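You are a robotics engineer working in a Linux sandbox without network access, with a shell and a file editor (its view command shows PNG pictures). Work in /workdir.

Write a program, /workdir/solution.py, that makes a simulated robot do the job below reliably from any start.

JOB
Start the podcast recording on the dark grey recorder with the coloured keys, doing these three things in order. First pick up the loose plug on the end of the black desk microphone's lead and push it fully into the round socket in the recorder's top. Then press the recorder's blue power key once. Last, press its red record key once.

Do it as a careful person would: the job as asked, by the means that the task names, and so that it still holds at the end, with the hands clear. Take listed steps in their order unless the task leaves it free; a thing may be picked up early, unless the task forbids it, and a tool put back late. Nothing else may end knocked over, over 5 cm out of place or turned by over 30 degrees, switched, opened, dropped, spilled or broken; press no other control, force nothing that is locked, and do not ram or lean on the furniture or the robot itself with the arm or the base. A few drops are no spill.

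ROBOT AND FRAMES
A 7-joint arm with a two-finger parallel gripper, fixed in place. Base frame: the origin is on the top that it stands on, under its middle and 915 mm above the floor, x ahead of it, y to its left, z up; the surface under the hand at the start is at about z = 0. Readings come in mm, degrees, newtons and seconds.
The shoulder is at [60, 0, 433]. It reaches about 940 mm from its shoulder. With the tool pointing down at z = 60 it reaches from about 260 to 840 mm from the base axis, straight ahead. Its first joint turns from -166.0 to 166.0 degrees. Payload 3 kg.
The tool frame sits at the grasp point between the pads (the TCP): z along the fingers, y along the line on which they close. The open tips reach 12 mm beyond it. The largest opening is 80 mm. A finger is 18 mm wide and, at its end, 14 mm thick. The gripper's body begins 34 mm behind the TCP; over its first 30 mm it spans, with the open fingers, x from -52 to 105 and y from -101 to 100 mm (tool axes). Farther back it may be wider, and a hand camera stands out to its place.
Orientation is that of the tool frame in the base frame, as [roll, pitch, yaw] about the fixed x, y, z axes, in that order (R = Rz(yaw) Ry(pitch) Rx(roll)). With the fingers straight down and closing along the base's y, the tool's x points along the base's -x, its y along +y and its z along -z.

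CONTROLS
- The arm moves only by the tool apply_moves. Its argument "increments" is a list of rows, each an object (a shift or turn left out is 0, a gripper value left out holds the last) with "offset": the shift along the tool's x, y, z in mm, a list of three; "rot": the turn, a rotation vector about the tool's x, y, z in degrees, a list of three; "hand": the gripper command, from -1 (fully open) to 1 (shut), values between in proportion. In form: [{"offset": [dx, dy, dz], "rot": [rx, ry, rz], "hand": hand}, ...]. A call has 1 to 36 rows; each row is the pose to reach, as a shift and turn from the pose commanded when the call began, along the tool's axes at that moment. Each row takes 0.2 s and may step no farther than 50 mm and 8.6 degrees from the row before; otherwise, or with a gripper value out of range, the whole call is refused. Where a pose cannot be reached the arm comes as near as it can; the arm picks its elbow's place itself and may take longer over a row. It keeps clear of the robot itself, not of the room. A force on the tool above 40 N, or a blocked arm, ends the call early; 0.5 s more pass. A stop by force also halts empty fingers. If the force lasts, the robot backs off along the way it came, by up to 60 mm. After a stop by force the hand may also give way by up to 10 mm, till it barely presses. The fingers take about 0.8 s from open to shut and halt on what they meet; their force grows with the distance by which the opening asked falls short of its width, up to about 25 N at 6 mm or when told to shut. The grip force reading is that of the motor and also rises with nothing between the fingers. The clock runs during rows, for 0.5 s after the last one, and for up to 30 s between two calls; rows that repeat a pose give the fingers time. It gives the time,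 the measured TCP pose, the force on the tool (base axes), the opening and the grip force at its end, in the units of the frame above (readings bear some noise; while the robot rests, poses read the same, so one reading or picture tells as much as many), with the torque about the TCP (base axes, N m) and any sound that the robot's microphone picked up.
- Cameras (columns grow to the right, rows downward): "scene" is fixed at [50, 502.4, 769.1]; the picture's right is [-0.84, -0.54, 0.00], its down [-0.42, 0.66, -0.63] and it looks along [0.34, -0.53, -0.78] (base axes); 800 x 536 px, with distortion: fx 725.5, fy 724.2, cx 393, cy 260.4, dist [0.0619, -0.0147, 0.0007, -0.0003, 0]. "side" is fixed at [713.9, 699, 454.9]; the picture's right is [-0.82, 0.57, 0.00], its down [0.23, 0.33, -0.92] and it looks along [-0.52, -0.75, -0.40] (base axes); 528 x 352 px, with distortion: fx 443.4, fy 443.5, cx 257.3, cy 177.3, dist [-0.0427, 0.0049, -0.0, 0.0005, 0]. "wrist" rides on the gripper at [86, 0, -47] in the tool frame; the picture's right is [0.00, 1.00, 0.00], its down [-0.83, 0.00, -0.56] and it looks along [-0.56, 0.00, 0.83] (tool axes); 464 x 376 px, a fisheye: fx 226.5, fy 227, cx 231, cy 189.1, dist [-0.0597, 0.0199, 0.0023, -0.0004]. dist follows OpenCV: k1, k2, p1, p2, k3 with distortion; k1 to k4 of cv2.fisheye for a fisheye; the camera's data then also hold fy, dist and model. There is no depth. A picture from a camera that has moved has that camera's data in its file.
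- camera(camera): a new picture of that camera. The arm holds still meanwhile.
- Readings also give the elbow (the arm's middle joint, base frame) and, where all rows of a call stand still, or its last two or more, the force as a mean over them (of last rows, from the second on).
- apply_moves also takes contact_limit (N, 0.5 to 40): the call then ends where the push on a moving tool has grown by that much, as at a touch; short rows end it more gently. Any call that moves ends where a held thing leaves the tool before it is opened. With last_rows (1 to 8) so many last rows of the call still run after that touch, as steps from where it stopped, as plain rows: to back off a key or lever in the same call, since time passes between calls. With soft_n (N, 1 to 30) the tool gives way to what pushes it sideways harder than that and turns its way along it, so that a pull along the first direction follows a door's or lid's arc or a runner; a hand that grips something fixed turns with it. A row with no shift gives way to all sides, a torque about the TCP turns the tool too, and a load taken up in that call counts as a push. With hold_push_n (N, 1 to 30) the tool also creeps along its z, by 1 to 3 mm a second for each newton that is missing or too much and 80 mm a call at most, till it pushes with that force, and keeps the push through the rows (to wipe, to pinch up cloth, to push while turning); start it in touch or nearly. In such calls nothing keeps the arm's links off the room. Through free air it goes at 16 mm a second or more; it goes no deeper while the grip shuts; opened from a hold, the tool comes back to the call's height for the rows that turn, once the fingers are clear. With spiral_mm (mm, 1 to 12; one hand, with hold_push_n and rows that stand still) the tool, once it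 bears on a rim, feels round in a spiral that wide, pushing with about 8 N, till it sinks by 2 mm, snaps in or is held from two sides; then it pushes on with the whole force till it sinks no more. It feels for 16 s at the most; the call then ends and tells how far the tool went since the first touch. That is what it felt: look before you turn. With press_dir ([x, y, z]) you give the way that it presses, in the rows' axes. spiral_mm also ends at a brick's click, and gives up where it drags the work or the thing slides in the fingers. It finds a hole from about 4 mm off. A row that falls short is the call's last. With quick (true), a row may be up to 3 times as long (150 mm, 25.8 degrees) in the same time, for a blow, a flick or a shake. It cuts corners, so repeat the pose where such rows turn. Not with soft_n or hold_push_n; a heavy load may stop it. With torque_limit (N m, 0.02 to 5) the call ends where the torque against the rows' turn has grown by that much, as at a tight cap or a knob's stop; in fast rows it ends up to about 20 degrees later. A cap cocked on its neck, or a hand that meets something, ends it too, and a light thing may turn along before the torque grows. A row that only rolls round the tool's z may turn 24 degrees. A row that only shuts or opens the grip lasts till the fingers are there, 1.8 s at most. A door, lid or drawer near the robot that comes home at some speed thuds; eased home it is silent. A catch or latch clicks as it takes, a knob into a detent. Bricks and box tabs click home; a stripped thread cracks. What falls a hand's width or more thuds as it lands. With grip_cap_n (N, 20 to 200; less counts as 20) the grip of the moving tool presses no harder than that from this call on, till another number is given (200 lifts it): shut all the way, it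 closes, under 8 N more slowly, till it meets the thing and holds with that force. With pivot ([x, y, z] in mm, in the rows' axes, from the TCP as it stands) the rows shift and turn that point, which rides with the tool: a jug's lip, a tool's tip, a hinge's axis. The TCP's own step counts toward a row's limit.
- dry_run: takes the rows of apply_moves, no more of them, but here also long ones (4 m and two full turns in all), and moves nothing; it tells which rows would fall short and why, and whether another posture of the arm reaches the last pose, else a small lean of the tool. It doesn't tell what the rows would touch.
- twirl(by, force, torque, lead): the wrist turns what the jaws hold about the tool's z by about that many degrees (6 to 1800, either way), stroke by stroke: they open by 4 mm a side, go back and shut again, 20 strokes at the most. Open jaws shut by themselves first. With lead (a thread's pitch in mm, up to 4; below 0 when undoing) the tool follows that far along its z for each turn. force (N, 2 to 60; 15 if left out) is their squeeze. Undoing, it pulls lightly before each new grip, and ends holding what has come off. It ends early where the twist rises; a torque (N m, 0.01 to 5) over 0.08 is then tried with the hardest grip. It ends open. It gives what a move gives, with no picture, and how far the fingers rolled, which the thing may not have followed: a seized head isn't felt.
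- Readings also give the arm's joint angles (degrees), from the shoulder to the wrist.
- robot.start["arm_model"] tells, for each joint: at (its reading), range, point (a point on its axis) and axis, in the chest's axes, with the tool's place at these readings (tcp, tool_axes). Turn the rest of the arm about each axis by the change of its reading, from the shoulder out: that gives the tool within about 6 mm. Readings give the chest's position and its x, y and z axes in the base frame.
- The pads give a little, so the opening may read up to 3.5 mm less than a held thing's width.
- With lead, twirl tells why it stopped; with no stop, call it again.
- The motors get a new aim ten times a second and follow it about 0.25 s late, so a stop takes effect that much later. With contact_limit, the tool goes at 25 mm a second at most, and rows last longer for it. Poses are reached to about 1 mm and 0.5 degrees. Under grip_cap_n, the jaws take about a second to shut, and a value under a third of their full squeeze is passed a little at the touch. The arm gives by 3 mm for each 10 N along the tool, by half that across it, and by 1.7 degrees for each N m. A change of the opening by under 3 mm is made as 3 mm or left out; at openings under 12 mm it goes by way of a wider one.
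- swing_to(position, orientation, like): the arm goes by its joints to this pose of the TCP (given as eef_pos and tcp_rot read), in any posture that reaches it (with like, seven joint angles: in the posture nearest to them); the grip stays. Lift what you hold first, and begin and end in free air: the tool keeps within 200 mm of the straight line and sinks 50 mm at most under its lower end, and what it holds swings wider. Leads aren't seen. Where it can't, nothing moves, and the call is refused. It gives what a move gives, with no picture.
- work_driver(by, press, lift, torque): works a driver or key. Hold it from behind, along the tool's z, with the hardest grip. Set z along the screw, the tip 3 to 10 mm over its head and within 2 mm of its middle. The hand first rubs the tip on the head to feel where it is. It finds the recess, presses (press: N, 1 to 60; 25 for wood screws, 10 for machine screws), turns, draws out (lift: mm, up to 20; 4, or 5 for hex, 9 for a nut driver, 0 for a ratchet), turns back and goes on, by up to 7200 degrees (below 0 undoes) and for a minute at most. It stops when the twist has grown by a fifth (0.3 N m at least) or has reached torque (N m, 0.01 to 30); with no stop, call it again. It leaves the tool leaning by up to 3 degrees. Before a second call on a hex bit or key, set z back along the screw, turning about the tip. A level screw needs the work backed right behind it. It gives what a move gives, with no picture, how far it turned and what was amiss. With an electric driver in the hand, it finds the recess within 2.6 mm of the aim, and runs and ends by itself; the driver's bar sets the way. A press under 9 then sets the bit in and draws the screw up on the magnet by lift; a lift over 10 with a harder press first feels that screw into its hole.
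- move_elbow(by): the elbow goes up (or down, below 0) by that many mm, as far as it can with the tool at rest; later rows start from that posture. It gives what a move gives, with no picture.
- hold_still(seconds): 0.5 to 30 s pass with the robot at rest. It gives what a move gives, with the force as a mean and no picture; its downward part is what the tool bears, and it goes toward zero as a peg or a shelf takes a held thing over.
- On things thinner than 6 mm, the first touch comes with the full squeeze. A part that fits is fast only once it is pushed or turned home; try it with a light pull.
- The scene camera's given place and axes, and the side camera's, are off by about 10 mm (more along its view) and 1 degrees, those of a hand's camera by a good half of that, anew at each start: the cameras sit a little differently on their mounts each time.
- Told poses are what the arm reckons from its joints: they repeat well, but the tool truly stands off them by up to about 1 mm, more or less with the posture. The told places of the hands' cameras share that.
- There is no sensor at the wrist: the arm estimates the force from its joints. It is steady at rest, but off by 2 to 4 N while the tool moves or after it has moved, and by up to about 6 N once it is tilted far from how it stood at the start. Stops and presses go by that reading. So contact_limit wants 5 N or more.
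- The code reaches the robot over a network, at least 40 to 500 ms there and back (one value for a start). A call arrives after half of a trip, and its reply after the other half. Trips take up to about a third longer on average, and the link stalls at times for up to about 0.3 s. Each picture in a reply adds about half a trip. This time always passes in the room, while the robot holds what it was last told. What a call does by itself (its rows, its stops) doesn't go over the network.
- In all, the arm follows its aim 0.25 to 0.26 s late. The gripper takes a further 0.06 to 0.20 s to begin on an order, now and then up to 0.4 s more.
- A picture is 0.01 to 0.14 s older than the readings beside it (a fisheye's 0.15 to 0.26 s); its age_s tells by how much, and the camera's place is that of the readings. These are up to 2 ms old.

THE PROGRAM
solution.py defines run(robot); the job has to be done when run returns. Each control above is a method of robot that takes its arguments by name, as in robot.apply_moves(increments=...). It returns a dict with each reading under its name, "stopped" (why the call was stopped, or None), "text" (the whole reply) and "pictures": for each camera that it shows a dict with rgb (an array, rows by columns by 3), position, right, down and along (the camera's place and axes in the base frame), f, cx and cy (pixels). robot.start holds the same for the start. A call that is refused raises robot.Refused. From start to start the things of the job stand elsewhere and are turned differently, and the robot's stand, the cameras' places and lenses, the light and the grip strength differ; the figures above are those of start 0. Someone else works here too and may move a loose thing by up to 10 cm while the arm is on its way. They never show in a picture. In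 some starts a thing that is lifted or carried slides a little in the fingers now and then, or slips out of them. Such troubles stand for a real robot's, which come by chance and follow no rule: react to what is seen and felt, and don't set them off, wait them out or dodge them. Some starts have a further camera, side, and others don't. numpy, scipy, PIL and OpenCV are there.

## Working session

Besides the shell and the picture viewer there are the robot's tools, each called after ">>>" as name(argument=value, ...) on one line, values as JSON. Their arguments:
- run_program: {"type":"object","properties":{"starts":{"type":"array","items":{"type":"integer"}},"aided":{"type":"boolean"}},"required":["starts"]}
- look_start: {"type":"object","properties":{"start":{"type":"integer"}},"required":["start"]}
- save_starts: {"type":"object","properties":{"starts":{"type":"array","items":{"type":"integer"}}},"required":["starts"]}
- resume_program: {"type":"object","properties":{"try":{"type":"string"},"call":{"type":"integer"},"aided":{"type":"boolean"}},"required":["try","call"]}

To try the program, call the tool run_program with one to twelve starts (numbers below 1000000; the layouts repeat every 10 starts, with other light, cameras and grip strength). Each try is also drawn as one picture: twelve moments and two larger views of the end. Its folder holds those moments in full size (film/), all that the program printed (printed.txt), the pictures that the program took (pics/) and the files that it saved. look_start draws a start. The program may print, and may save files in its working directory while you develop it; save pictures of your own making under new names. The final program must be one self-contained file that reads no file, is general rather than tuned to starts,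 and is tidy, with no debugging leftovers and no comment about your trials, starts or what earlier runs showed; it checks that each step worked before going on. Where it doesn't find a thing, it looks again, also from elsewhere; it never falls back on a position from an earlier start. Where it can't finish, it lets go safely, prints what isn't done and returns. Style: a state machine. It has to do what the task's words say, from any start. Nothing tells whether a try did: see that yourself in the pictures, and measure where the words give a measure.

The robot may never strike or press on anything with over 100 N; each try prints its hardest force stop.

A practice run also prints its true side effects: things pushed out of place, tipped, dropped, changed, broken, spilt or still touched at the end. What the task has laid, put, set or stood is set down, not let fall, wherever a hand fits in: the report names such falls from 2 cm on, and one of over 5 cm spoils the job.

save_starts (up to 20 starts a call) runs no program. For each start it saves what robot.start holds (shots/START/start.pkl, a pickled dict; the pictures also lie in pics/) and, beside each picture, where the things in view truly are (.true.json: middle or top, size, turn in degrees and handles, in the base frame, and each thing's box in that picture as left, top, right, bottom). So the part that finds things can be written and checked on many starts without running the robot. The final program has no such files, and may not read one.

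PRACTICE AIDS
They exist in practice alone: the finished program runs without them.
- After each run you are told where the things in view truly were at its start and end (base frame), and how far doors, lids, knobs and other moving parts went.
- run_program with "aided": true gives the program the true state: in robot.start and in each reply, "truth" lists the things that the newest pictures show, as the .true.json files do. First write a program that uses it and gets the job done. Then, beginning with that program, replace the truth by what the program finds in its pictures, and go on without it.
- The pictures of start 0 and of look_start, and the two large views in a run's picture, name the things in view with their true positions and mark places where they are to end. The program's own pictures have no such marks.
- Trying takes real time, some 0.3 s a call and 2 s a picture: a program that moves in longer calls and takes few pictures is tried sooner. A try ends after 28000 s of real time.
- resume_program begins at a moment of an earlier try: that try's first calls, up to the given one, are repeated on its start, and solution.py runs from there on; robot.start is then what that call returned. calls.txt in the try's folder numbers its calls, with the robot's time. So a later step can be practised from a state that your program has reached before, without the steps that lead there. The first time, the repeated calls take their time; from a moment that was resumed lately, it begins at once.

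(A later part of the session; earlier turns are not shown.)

>>> run_program(starts=[85,87,88,83,92], aided=true)

```text
start 85: the program ran to its end; ended at 235 s after 145 calls; force stops 0; side effects: none; picture: runs/015_start85/film.png
truly, at the start (base frame, mm): microphone plug middle [297.0, 409.0, 25.0], turned 39.0 degrees; podcast recorder middle [643.0, 248.0, 30.0], turned -135.0 degrees; recorder power key middle [564.0, 193.0, 44.0], slid to -0.0 (shut 0.0, open 2.0); record key middle [590.0, 279.0, 44.0], slid to -0.0 (shut 0.0, open 2.0); foam windscreen middle [456.0, 103.0, 212.0], turned -135.0 degrees; desk microphone cord middle [418.0, 234.0, 34.0]; desk microphone middle [456.0, 103.0, 108.0], turned -135.0 degrees; play key middle [534.0, 223.0, 44.0], slid to -0.0 (shut 0.0, open 2.0); stop key middle [562.0, 251.0, 44.0], slid to -0.0 (shut 0.0, open 2.0)
truly, at the end (base frame, mm): microphone plug middle [746.0, 272.0, 70.0], turned -33.0 degrees; podcast recorder middle [643.0, 248.0, 30.0], turned -135.0 degrees; recorder power key middle [564.0, 193.0, 44.0], slid to -0.0 (shut 0.0, open 2.0); record key middle [590.0, 279.0, 44.0], slid to -0.0 (shut 0.0, open 2.0); radio fader middle [631.0, 323.0, 51.0], slid to 0.0 (shut 0.0, open 70.0); erase key middle [620.0, 250.0, 44.0], slid to -0.0 (shut 0.0, open 2.0); stop key middle [562.0, 251.0, 44.0], slid to -0.0 (shut 0.0, open 2.0); desk microphone cord middle [587.0, 188.0, 60.0]; play key middle [534.0, 223.0, 44.0], slid to -0.0 (shut 0.0, open 2.0); desk fader middle [663.0, 355.0, 51.0], slid to 0.0 (shut 0.0, open 70.0); foam windscreen middle [456.0, 103.0, 212.0], turned -135.0 degrees; desk microphone middle [456.0, 103.0, 108.0], turned -135.0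 degrees; lid middle [742.0, -63.0, 210.0], turned -135.0 degrees; podcast recorder cord middle [820.0, 75.0, 20.0]; water bottle middle [742.0, -63.0, 107.0], turned -135.0 degrees; tool cabinet top drawer middle [450.0, 251.0, -150.0], slid to 0.0 (shut 0.0, open 430.0)
truly, parts that move: recorder power key slides from 0 (shut) to 2 (open) mm: -0 at the start, -0 to -0 on the way, -0 at the end; record key slides from 0 (shut) to 2 (open) mm: -0 at the start, -0 to -0 on the way, -0 at the end; play key slides from 0 (shut) to 2 (open) mm: -0 at the start, -0 to -0 on the way, -0 at the end; stop key slides from 0 (shut) to 2 (open) mm: -0 at the start, -0 to -0 on the way, -0 at the end; radio fader slides from 0 (shut) to 70 (open) mm: 0 at the start, 0 to 0 on the way, 0 at the end; desk fader slides from 0 (shut) to 70 (open) mm: 0 at the start, 0 to 0 on the way, 0 at the end; erase key slides from 0 (shut) to 2 (open) mm: -0 at the start, -0 to -0 on the way, -0 at the end; tool cabinet top drawer slides from 0 (shut) to 430 (open) mm: 0 at the start, 0 to 0 on the way, 0 at the end
Interrupted in lift: let go at z44
Interrupted in carry: let go at z87
Interrupted in lift: let go at z44
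Interrupted in carry: let go at z114
The microphone is plugged in, and the power key and the record key have each been pressed once.

start 87: the program ran to its end; ended at 900 s after 293 calls; force stops 0; side effects: none; picture: runs/015_start87/film.png
truly, at the start (base frame, mm): microphone plug middle [240.0, 165.0, 25.0], turned -167.0 degrees; podcast recorder middle [431.0, 35.0, 30.0], turned -135.0 degrees; recorder power key middle [351.0, -19.0, 44.0], slid to -0.0 (shut 0.0, open 2.0); record key middle [378.0, 67.0, 44.0], slid to -0.0 (shut 0.0, open 2.0); foam windscreen middle [244.0, -110.0, 212.0], turned -135.0 degrees; lid middle [530.0, -276.0, 210.0], turned -135.0 degrees; shop pomade tin middle [446.0, -318.0, 491.0], turned -135.0 degrees; bench disinfectant jar lid middle [431.0, -361.0, 256.0], turned -135.0 degrees; desk microphone middle [244.0, -110.0, 108.0], turned -135.0 degrees; play key middle [322.0, 11.0, 44.0], slid to -0.0 (shut 0.0, open 2.0); erase key middle [408.0, 38.0, 44.0], slid to -0.0 (shut 0.0, open 2.0); stop key middle [350.0, 39.0, 44.0], slid to -0.0 (shut 0.0, open 2.0); water bottle middle [530.0, -276.0, 107.0], turned -135.0 degrees; desk microphone cord middle [277.0, -6.0, 23.0]; bench disinfectant jar middle [431.0, -361.0, 118.0], turned -135.0 degrees; radio fader middle [419.0, 111.0, 51.0], slid to 0.0 (shut 0.0, open 70.0)
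truly, at the end (base frame, mm): microphone plug middle [535.0, 59.0, 70.0], turned -109.0 degrees; podcast recorder middle [432.0, 35.0, 30.0], turned -135.0 degrees; recorder power key middle [351.0, -19.0, 44.0], slid to -0.0 (shut 0.0, open 2.0); record key middle [379.0, 67.0, 44.0], slid to -0.0 (shut 0.0, open 2.0); radio fader middle [420.0, 110.0, 51.0], slid to 0.0 (shut 0.0, open 70.0); erase key middle [408.0, 37.0, 44.0], slid to -0.0 (shut 0.0, open 2.0); stop key middle [350.0, 39.0, 44.0], slid to -0.0 (shut 0.0, open 2.0); desk microphone cord middle [415.0, -31.0, 58.0]; play key middle [322.0, 11.0, 44.0], slid to -0.0 (shut 0.0, open 2.0); desk fader middle [452.0, 142.0, 51.0], slid to 0.0 (shut 0.0, open 70.0); foam windscreen middle [244.0, -107.0, 212.0], turned -130.0 degrees; desk microphone middle [244.0, -107.0, 108.0], turned -130.0 degrees; lid middle [530.0, -276.0, 210.0], turned -135.0 degrees; podcast recorder cord middle [608.0, -138.0, 20.0]; water bottle middle [530.0, -276.0, 107.0], turned -135.0 degrees; tool cabinet top drawer middle [237.0, 38.0, -150.0], slid to 0.0 (shut 0.0, open 430.0)
truly, parts that move: recorder power key slides from 0 (shut) to 2 (open) mm: -0 at the start, -0 to -0 on the way, -0 at the end; record key slides from 0 (shut) to 2 (open) mm: -0 at the start, -0 to -0 on the way, -0 at the end; play key slides from 0 (shut) to 2 (open) mm: -0 at the start, -0 to -0 on the way, -0 at the end; erase key slides from 0 (shut) to 2 (open) mm: -0 at the start, -0 to -0 on the way, -0 at the end; stop key slides from 0 (shut) to 2 (open) mm: -0 at the start, -0 to -0 on the way, -0 at the end; radio fader slides from 0 (shut) to 70 (open) mm: 0 at the start, 0 to 0 on the way, 0 at the end; desk fader slides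 from 0 (shut) to 70 (open) mm: 0 at the start, 0 to 0 on the way, 0 at the end; tool cabinet top drawer slides from 0 (shut) to 430 (open) mm: 0 at the start, 0 to 0 on the way, 0 at the end
Interrupted in lift: let go at z43
Interrupted in carry: let go at z92
Interrupted in lift: let go at z68
Interrupted in carry: let go at z106
The microphone is plugged in, and the power key and the record key have each been pressed once.

start 88: the program ran to its end; ended at 910 s after 455 calls; force stops 0; side effects: none; picture: runs/015_start88/film.png
truly, at the start (base frame, mm): microphone plug middle [64.0, 460.0, 25.0], turned -1.0 degrees; podcast recorder middle [230.0, 330.0, 30.0], turned -90.0 degrees; recorder power key middle [212.0, 235.0, 44.0], slid to -0.0 (shut 0.0, open 2.0); record key middle [170.0, 315.0, 44.0], slid to -0.0 (shut 0.0, open 2.0); erase key middle [212.0, 315.0, 44.0], slid to -0.0 (shut 0.0, open 2.0); radio fader middle [168.0, 375.0, 51.0], slid to 0.0 (shut 0.0, open 70.0); desk fader middle [168.0, 420.0, 51.0], slid to 0.0 (shut 0.0, open 70.0); desk microphone cord middle [182.0, 278.0, 46.0]; stop key middle [170.0, 275.0, 44.0], slid to -0.0 (shut 0.0, open 2.0); mirror light switch middle [586.0, 480.0, 285.0], turned to 8.0 degrees (shut -8.0, open 8.0); foam windscreen middle [200.0, 95.0, 212.0], turned -90.0 degrees; lid middle [520.0, 180.0, 210.0], turned -90.0 degrees; play key middle [170.0, 235.0, 44.0], slid to -0.0 (shut 0.0, open 2.0); podcast recorder plug middle [588.0, 350.0, 130.0], turned -90.0 degrees; podcast recorder cord middle [477.0, 333.0, 20.0]; water bottle middle [520.0, 180.0, 107.0], turned -90.0 degrees
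truly, at the end (base frame, mm): microphone plug middle [-17.0, 478.0, 10.0], turned -52.0 degrees; podcast recorder middle [230.0, 330.0, 30.0], turned -90.0 degrees; recorder power key middle [212.0, 235.0, 44.0], slid to -0.0 (shut 0.0, open 2.0); record key middle [170.0, 315.0, 44.0], slid to -0.0 (shut 0.0, open 2.0); desk fader middle [168.0, 420.0, 51.0], slid to 0.0 (shut 0.0, open 70.0); radio fader middle [168.0, 375.0, 51.0], slid to 0.0 (shut 0.0, open 70.0); erase key middle [212.0, 315.0, 44.0], slid to -0.0 (shut 0.0, open 2.0); stop key middle [170.0, 275.0, 44.0], slid to -0.0 (shut 0.0, open 2.0); desk microphone cord middle [86.0, 292.0, 30.0]; play key middle [170.0, 235.0, 44.0], slid to -0.0 (shut 0.0, open 2.0); podcast recorder cord middle [477.0, 333.0, 20.0]; foam windscreen middle [182.0, 123.0, 212.0], turned -51.0 degrees; desk microphone middle [182.0, 123.0, 108.0], turned -51.0 degrees; mirror light switch middle [586.0, 480.0, 285.0], turned to 8.0 degrees (shut -8.0, open 8.0); wide dispenser lid middle [400.0, 890.0, 155.0], turned -96.0 degrees; podcast recorder plug middle [588.0, 350.0, 130.0], turned -90.0 degrees
truly, parts that move: recorder power key slides from 0 (shut) to 2 (open) mm: -0 at the start, -0 to -0 on the way, -0 at the end; record key slides from 0 (shut) to 2 (open) mm: -0 at the start, -0 to -0 on the way, -0 at the end; erase key slides from 0 (shut) to 2 (open) mm: -0 at the start, -0 to -0 on the way, -0 at the end; radio fader slides from 0 (shut) to 70 (open) mm: 0 at the start, 0 to 0 on the way, 0 at the end; desk fader slides from 0 (shut) to 70 (open) mm: 0 at the start, 0 to 0 on the way, 0 at the end; stop key slides from 0 (shut) to 2 (open) mm: -0 at the start, -0 to -0 on the way, -0 at the end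; mirror light switch turns from -8 (shut) to 8 (open) degrees: 8 at the start, 8 to 8 on the way, 8 at the end; play key slides from 0 (shut) to 2 (open) mm: -0 at the start, -0 to -0 on the way, -0 at the end
Interrupted in lift: let go at z54
Interrupted in inspect_plug: the arm was blocked; the commanded pose is now the measured one
Not done: plug in the microphone, press the power key, press the record key.

start 83: the program ran to its end; ended at 359 s after 194 calls; force stops 0; side effects: none; picture: runs/015_start83/film.png
truly, at the start (base frame, mm): microphone plug middle [56.0, 642.0, 27.0], turned 174.0 degrees; podcast recorder middle [280.0, 530.0, 30.0], turned -90.0 degrees; recorder power key middle [262.0, 435.0, 44.0], slid to -0.0 (shut 0.0, open 2.0); record key middle [220.0, 515.0, 44.0], slid to -0.0 (shut 0.0, open 2.0); foam windscreen middle [250.0, 295.0, 212.0], turned -90.0 degrees; bench disinfectant jar lid middle [560.0, 250.0, 256.0], turned -90.0 degrees; desk microphone middle [250.0, 295.0, 108.0], turned -90.0 degrees; lid middle [570.0, 380.0, 210.0], turned -90.0 degrees; green spray bottle trigger middle [278.0, 24.0, 190.0], turned to -0.0 degrees (shut 0.0, open 20.0); glass middle [425.0, 190.0, 46.0], turned -90.0 degrees; bench disinfectant jar middle [560.0, 250.0, 118.0], turned -90.0 degrees; neck brush middle [350.0, 75.0, 65.0], turned -90.0 degrees; styling gel jar pump middle [559.0, 105.0, 162.0], slid to -0.0 (shut 0.0, open 14.0); water bottle middle [570.0, 380.0, 107.0], turned -90.0 degrees; cutting comb middle [265.0, 150.0, 2.0], turned 0.0 degrees; play key middle [220.0, 435.0, 44.0], slid to -0.0 (shut 0.0, open 2.0)
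truly, at the end (base frame, mm): microphone plug middle [335.0, 620.0, 70.0], turned 167.0 degrees; podcast recorder middle [280.0, 530.0, 30.0], turned -90.0 degrees; recorder power key middle [262.0, 435.0, 44.0], slid to -0.0 (shut 0.0, open 2.0); record key middle [220.0, 515.0, 44.0], slid to -0.0 (shut 0.0, open 2.0); radio fader middle [218.0, 575.0, 51.0], slid to 0.0 (shut 0.0, open 70.0); erase key middle [262.0, 515.0, 44.0], slid to -0.0 (shut 0.0, open 2.0); stop key middle [220.0, 475.0, 44.0], slid to -0.0 (shut 0.0, open 2.0); play key middle [220.0, 435.0, 44.0], slid to -0.0 (shut 0.0, open 2.0); desk fader middle [218.0, 620.0, 51.0], slid to 0.0 (shut 0.0, open 70.0); foam windscreen middle [250.0, 295.0, 212.0], turned -90.0 degrees; desk microphone cord middle [385.0, 458.0, 75.0]; desk microphone middle [250.0, 295.0, 108.0], turned -90.0 degrees; lid middle [570.0, 380.0, 210.0], turned -90.0 degrees; podcast recorder cord middle [527.0, 533.0, 20.0]; water bottle middle [570.0, 380.0, 107.0], turned -90.0 degrees; tool cabinet top drawer middle [141.0, 395.0, -150.0], slid to 0.0 (shut 0.0, open 430.0)
truly, parts that move: recorder power key slides from 0 (shut) to 2 (open) mm: -0 at the start, -0 to -0 on the way, -0 at the end; record key slides from 0 (shut) to 2 (open) mm: -0 at the start, -0 to -0 on the way, -0 at the end; green spray bottle trigger turns from 0 (shut) to 20 (open) degrees: -0 at the start, -0 to -0 on the way, -0 at the end; styling gel jar pump slides from 0 (shut) to 14 (open) mm: -0 at the start, -0 to -0 on the way, -0 at the end; play key slides from 0 (shut) to 2 (open) mm: -0 at the start, -0 to -0 on the way, -0 at the end; radio fader slides from 0 (shut) to 70 (open) mm: 0 at the start, 0 to 0 on the way, 0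 at the end; stop key slides from 0 (shut) to 2 (open) mm: -0 at the start, -0 to -0 on the way, -0 at the end; erase key slides from 0 (shut) to 2 (open) mm: -0 at the start, -0 to -0 on the way, -0 at the end
Interrupted in carry: let go at z99
Interrupted in lift: let go at z84
Interrupted in lift: let go at z65
Interrupted in carry: let go at z101
The microphone is plugged in, and the power key and the record key have each been pressed once.

start 92: the program ran to its end; ended at 919 s after 537 calls; force stops 0; side effects: none; picture: runs/015_start92/film.png
truly, at the start (base frame, mm): microphone plug middle [252.0, 213.0, 25.0], turned 45.0 degrees; podcast recorder middle [467.0, 141.0, 30.0], turned -135.0 degrees; recorder power key middle [387.0, 87.0, 44.0], slid to -0.0 (shut 0.0, open 2.0); record key middle [414.0, 173.0, 44.0], slid to -0.0 (shut 0.0, open 2.0); lid middle [566.0, -170.0, 210.0], turned -135.0 degrees; mirror light switch middle [825.0, -4.0, 285.0], turned to 8.0 degrees (shut -8.0, open 8.0); foam windscreen middle [279.0, -4.0, 212.0], turned -135.0 degrees; erase key middle [443.0, 144.0, 44.0], slid to -0.0 (shut 0.0, open 2.0); radio fader middle [455.0, 217.0, 51.0], slid to 0.0 (shut 0.0, open 70.0); podcast recorder plug middle [734.0, -98.0, 130.0], turned -135.0 degrees; desk fader middle [486.0, 249.0, 51.0], slid to 0.0 (shut 0.0, open 70.0); stop key middle [385.0, 145.0, 44.0], slid to -0.0 (shut 0.0, open 2.0); play key middle [357.0, 117.0, 44.0], slid to -0.0 (shut 0.0, open 2.0); desk microphone cord middle [350.0, 87.0, 45.0]; podcast recorder cord middle [643.0, -31.0, 20.0]; water bottle middle [566.0, -170.0, 107.0], turned -135.0 degrees
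truly, at the end (base frame, mm): microphone plug middle [186.0, 191.0, 25.0], turned 47.0 degrees; podcast recorder middle [467.0, 141.0, 30.0], turned -135.0 degrees; recorder power key middle [387.0, 87.0, 44.0], slid to -0.0 (shut 0.0, open 2.0); record key middle [414.0, 173.0, 44.0], slid to -0.0 (shut 0.0, open 2.0); desk microphone cord middle [314.0, 82.0, 42.0]; foam windscreen middle [279.0, -4.0, 212.0], turned -135.0 degrees; play key middle [357.0, 117.0, 44.0], slid to -0.0 (shut 0.0, open 2.0); desk microphone middle [279.0, -4.0, 108.0], turned -135.0 degrees; stop key middle [385.0, 145.0, 44.0], slid to -0.0 (shut 0.0, open 2.0); erase key middle [443.0, 144.0, 44.0], slid to -0.0 (shut 0.0, open 2.0); radio fader middle [455.0, 217.0, 51.0], slid to 0.0 (shut 0.0, open 70.0); desk fader middle [486.0, 249.0, 51.0], slid to 0.0 (shut 0.0, open 70.0); tool cabinet top drawer middle [273.0, 144.0, -150.0], slid to 0.0 (shut 0.0, open 430.0); cutting comb middle [187.0, -117.0, 2.0], turned -45.0 degrees; green spray bottle trigger middle [107.0, -215.0, 190.0], turned to -0.0 degrees (shut 0.0, open 20.0); green spray bottle middle [78.0, -201.0, 117.0], turned 155.0 degrees
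truly, parts that move: recorder power key slides from 0 (shut) to 2 (open) mm: -0 at the start, -0 to -0 on the way, -0 at the end; record key slides from 0 (shut) to 2 (open) mm: -0 at the start, -0 to -0 on the way, -0 at the end; mirror light switch turns from -8 (shut) to 8 (open) degrees: 8 at the start, 8 to 8 on the way, 8 at the end; erase key slides from 0 (shut) to 2 (open) mm: -0 at the start, -0 to -0 on the way, -0 at the end; radio fader slides from 0 (shut) to 70 (open) mm: 0 at the start, 0 to 0 on the way, 0 at the end; desk fader slides from 0 (shut) to 70 (open) mm: 0 at the start, 0 to 0 on the way, 0 at the end; stop key slides from 0 (shut) to 2 (open) mm: -0 at the start, -0 to -0 on the way, -0 at the end; play key slides from 0 (shut) to 2 (open) mm: -0 at the start, -0 to -0 on the way, -0 at the end
Interrupted in carry: let go at z122
Interrupted in lift: let go at z75
Interrupted in lift: stopped in row 6: the held thing left the tool; the commanded pose is now the measured one
Interrupted in carry: let go at z101
Interrupted in set_down: a pose is out of reach
Interrupted in lift: stopped in row 5: the held thing left the tool; the commanded pose is now the measured one
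Interrupted in set_down: a pose is out of reach
Interrupted in grasp: a pose is out of reach
Interrupted in grasp: a pose is out of reach
Interrupted in grasp: a pose is out of reach
Interrupted in grasp: a pose is out of reach
Interrupted in grasp: a pose is out of reach
Interrupted in grasp: a pose is out of reach
Interrupted in grasp: a pose is out of reach
Interrupted in grasp: a pose is out of reach
Not done: plug in the microphone, press the power key, press the record key.
```

```bash
cd /workdir; ls; wc -l src/*.py; cat build.sh
```

```text
build.sh
camlib.py
dev
ed.py
gd.py
held.pkl
ins.pkl
ins.py
lb.py
lib0.py
micm.py
mkheld.py
mkins.py
mkset.py
mont.py
o1.txt
o2.txt
pics
pv.py
rep.py
runs
sets.pkl
shots
sm.py
sm2.py
solution.py
src
src_v1
src_v2
src_v3
src_v4
st.py
start0
t1.py
t10.py
t11.py
t12.py
t13.py
t14.py
t15.py
t16.py
t17.py
t18.py
t19.py
t2.py
t20.py
t21.py
t22.py
t23.py
t24.py
t25.py
t26.py
t27.py
t28.py
t29.py
t3.py
t30.py
t31.py
t32.py
t33.py
t34.py
t35.py
t36.py
t37.py
t4.py
t5.py
t6.py
t7.py
t8.py
t9.py
tl.py
view
  145 src/1_head.py
  456 src/2_vision.py
  346 src/3_arm.py
  484 src/4_job.py
 1431 total
#!/bin/bash
cd /workdir
cat src/1_head.py > solution.py; printf '\n\n' >> solution.py; cat src/2_vision.py src/3_arm.py src/4_job.py >> solution.py
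if [ -n "$1" ]; then cat dev/helpers.py dev/harness.py >> solution.py; fi
if [ -n "$2" ]; then cat dev/$2.py >> solution.py; fi
python3 -c "import ast;ast.parse(open('solution.py').read())"
```

```bash
cd /workdir; cat src/1_head.py
```

```text
"""Plug the desk microphone into the podcast recorder, switch the recorder on and start recording.

Lengths are in mm and angles in degrees. A "heading" is the direction, seen from above, of the tool's
x axis, which is the side of the hand that carries the camera.
"""
import contextlib
import itertools
import math
from collections import Counter, defaultdict, namedtuple

import cv2
import numpy as np
from scipy.ndimage import gaussian_filter1d
from scipy.optimize import least_squares
from scipy.spatial.transform import Rotation

# The recorder in its own frame: x to the operator's right, y towards its back, z up from the desk.
RECORDER_HALF = np.array([125.0, 95.0])
PANEL_Z = 43.0
KEY_Z = 46.0
KEY_RADIUS = 12.0
KEYS = {"power": (95, -18), "record": (15, -60), "play": (95, -60), "erase": (15, -18), "stop": (55, -60)}
KEYS_MIDDLE = (55, -39, KEY_Z)
SOCKET = (-90, 55)
RIM_Z = 61.0
SEAT_Z = 45.0
FADERS = ((-90, -62), (-45, -62))
BACK_ROW = 215.0

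# Round bodies: places along their sides, as (height, radius, change of radius with height), and the
# height of a shoulder above which they look lighter.
Shape = namedtuple("Shape", "foot_radius stations shoulder", defaults=[None])
PLUG_RADIUS = 9.5
PLUG_LENGTH = 50.0
PLUG_SHOULDER = 35.0
PLUG = Shape(PLUG_RADIUS, [(h, PLUG_RADIUS, 0) for h in (3, 7, 11, 15, 20, 25, 30)]
             + [(h, PLUG_RADIUS - 0.3 * (h - PLUG_SHOULDER), -0.3) for h in (38, 42, 46)])
HELD_PLUG = Shape(9.3, [(h, 9.3, 0) for h in (2, 4, 6, 8, 10, 12, 14, 16)], PLUG_SHOULDER)
MICROPHONE = Shape(55, [(5, 55, 0), (45, 7.5, 0), (62, 7.5, 0), (100, 16, 0.2), (128, 21, 0.12),
                        (152, 24, 0.1), (195, 29, 0), (212, 29, 0)])
MICROPHONE_TOP = 237.0
LEAD_RADIUS = 3.0
LEAD_LENGTH = 500.0
# The lead leaves the microphone at its back. It pulls once the plug's top is LEASH away from LEAD_ROOT, which is
# given from the microphone's middle in the recorder's axes.
LEAD_ROOT = (-35, 80, 10)
LEASH = 400.0

# The robot. The wrist can't turn through the heading that is WRIST_GAP left of straight out from the shoulder.
SHOULDER = np.array([60.0, 0.0, 433.0])
STAND = ((-220, -132, 0), (145, 215, 100))
WRIST_GAP = 45.0
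WRIST_BEHIND, WRIST_ASIDE = 207.0, 88.0
WRIST_REACH = (235.0, 690.0)
FULL_OPENING = 80.0
GRIP_HEIGHT = 33.0
HANG = 65.0
TRAVEL_HEIGHTS = (170, 225, 285)
MOST_RISK = 30.0

UP = np.array([0.0, 0.0, 1.0])

Pose = namedtuple("Pose", "p R")
Plug = namedtuple("Plug", "foot axis quality")


# ---------------------------------------------------------------------------------------- geometry

def unit(v):
    return v / np.maximum(np.linalg.norm(v, axis=-1, keepdims=True), 1e-9)


def dot(a, b):
    return np.sum(a * b, axis=-1)


def turn(rotation_vector):
    return Rotation.from_rotvec(rotation_vector, degrees=True).as_matrix()


def turn_between(start, end):
    """The rotation vector, in the axes of start, that leads to end."""
    return Rotation.from_matrix(start.T @ end).as_rotvec(degrees=True)


def level(bearing):
    """The level unit vector with this bearing."""
    a = np.radians(bearing)
    return np.stack([np.cos(a), np.sin(a), np.zeros_like(a)], axis=-1)


def bearing_of(v):
    return math.degrees(math.atan2(v[1], v[0]))


def wrap(angle):
    return (angle + 180) % 360 - 180


def angle_between(a, b):
    return math.degrees(math.acos(np.clip(unit(a) @ unit(b), -1, 1)))


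def at_height(p, z):
    return np.array([p[0], p[1], z], float)


def hand_axes(heading, tilt=0.0):
    """Fingers down; a positive tilt raises the camera's side, so that the wrist leans away from it."""
    return turn([0, 0, heading]) @ np.diag([1.0, -1.0, -1.0]) @ turn([0, tilt, 0])


def box_distance(points, low, high):
    beyond = np.maximum(np.asarray(low) - points, points - np.asarray(high))
    return np.linalg.norm(np.maximum(beyond, 0), axis=-1) + np.minimum(beyond.max(axis=-1), 0)


def post_distance(points, place, low, high):
    nearest = np.c_[np.tile(place[:2], (len(points), 1)), np.clip(points[:, 2], low, high)]
    return np.linalg.norm(points - nearest, axis=-1)


class Recorder:
    """The recorder's place on the desk."""

    def __init__(self, x, y, yaw):
        self.origin = np.array([x, y, 0.0])
        self.yaw = yaw
        self.axes = turn([0, 0, yaw])

    def point(self, x, y, z):
        return self.origin + self.axes @ np.array([x, y, z], float)

    def local(self, points):
        return (points - self.origin) @ self.axes

    def key(self, name):
        return self.point(*KEYS[name], KEY_Z)

    def floor_under(self, points):
        """The height of what a thing at these places would rest on."""
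        on_top = np.all(np.abs(self.local(points)[..., :2]) < RECORDER_HALF, axis=-1)
        return np.where(on_top, PANEL_Z, 0.0)
```

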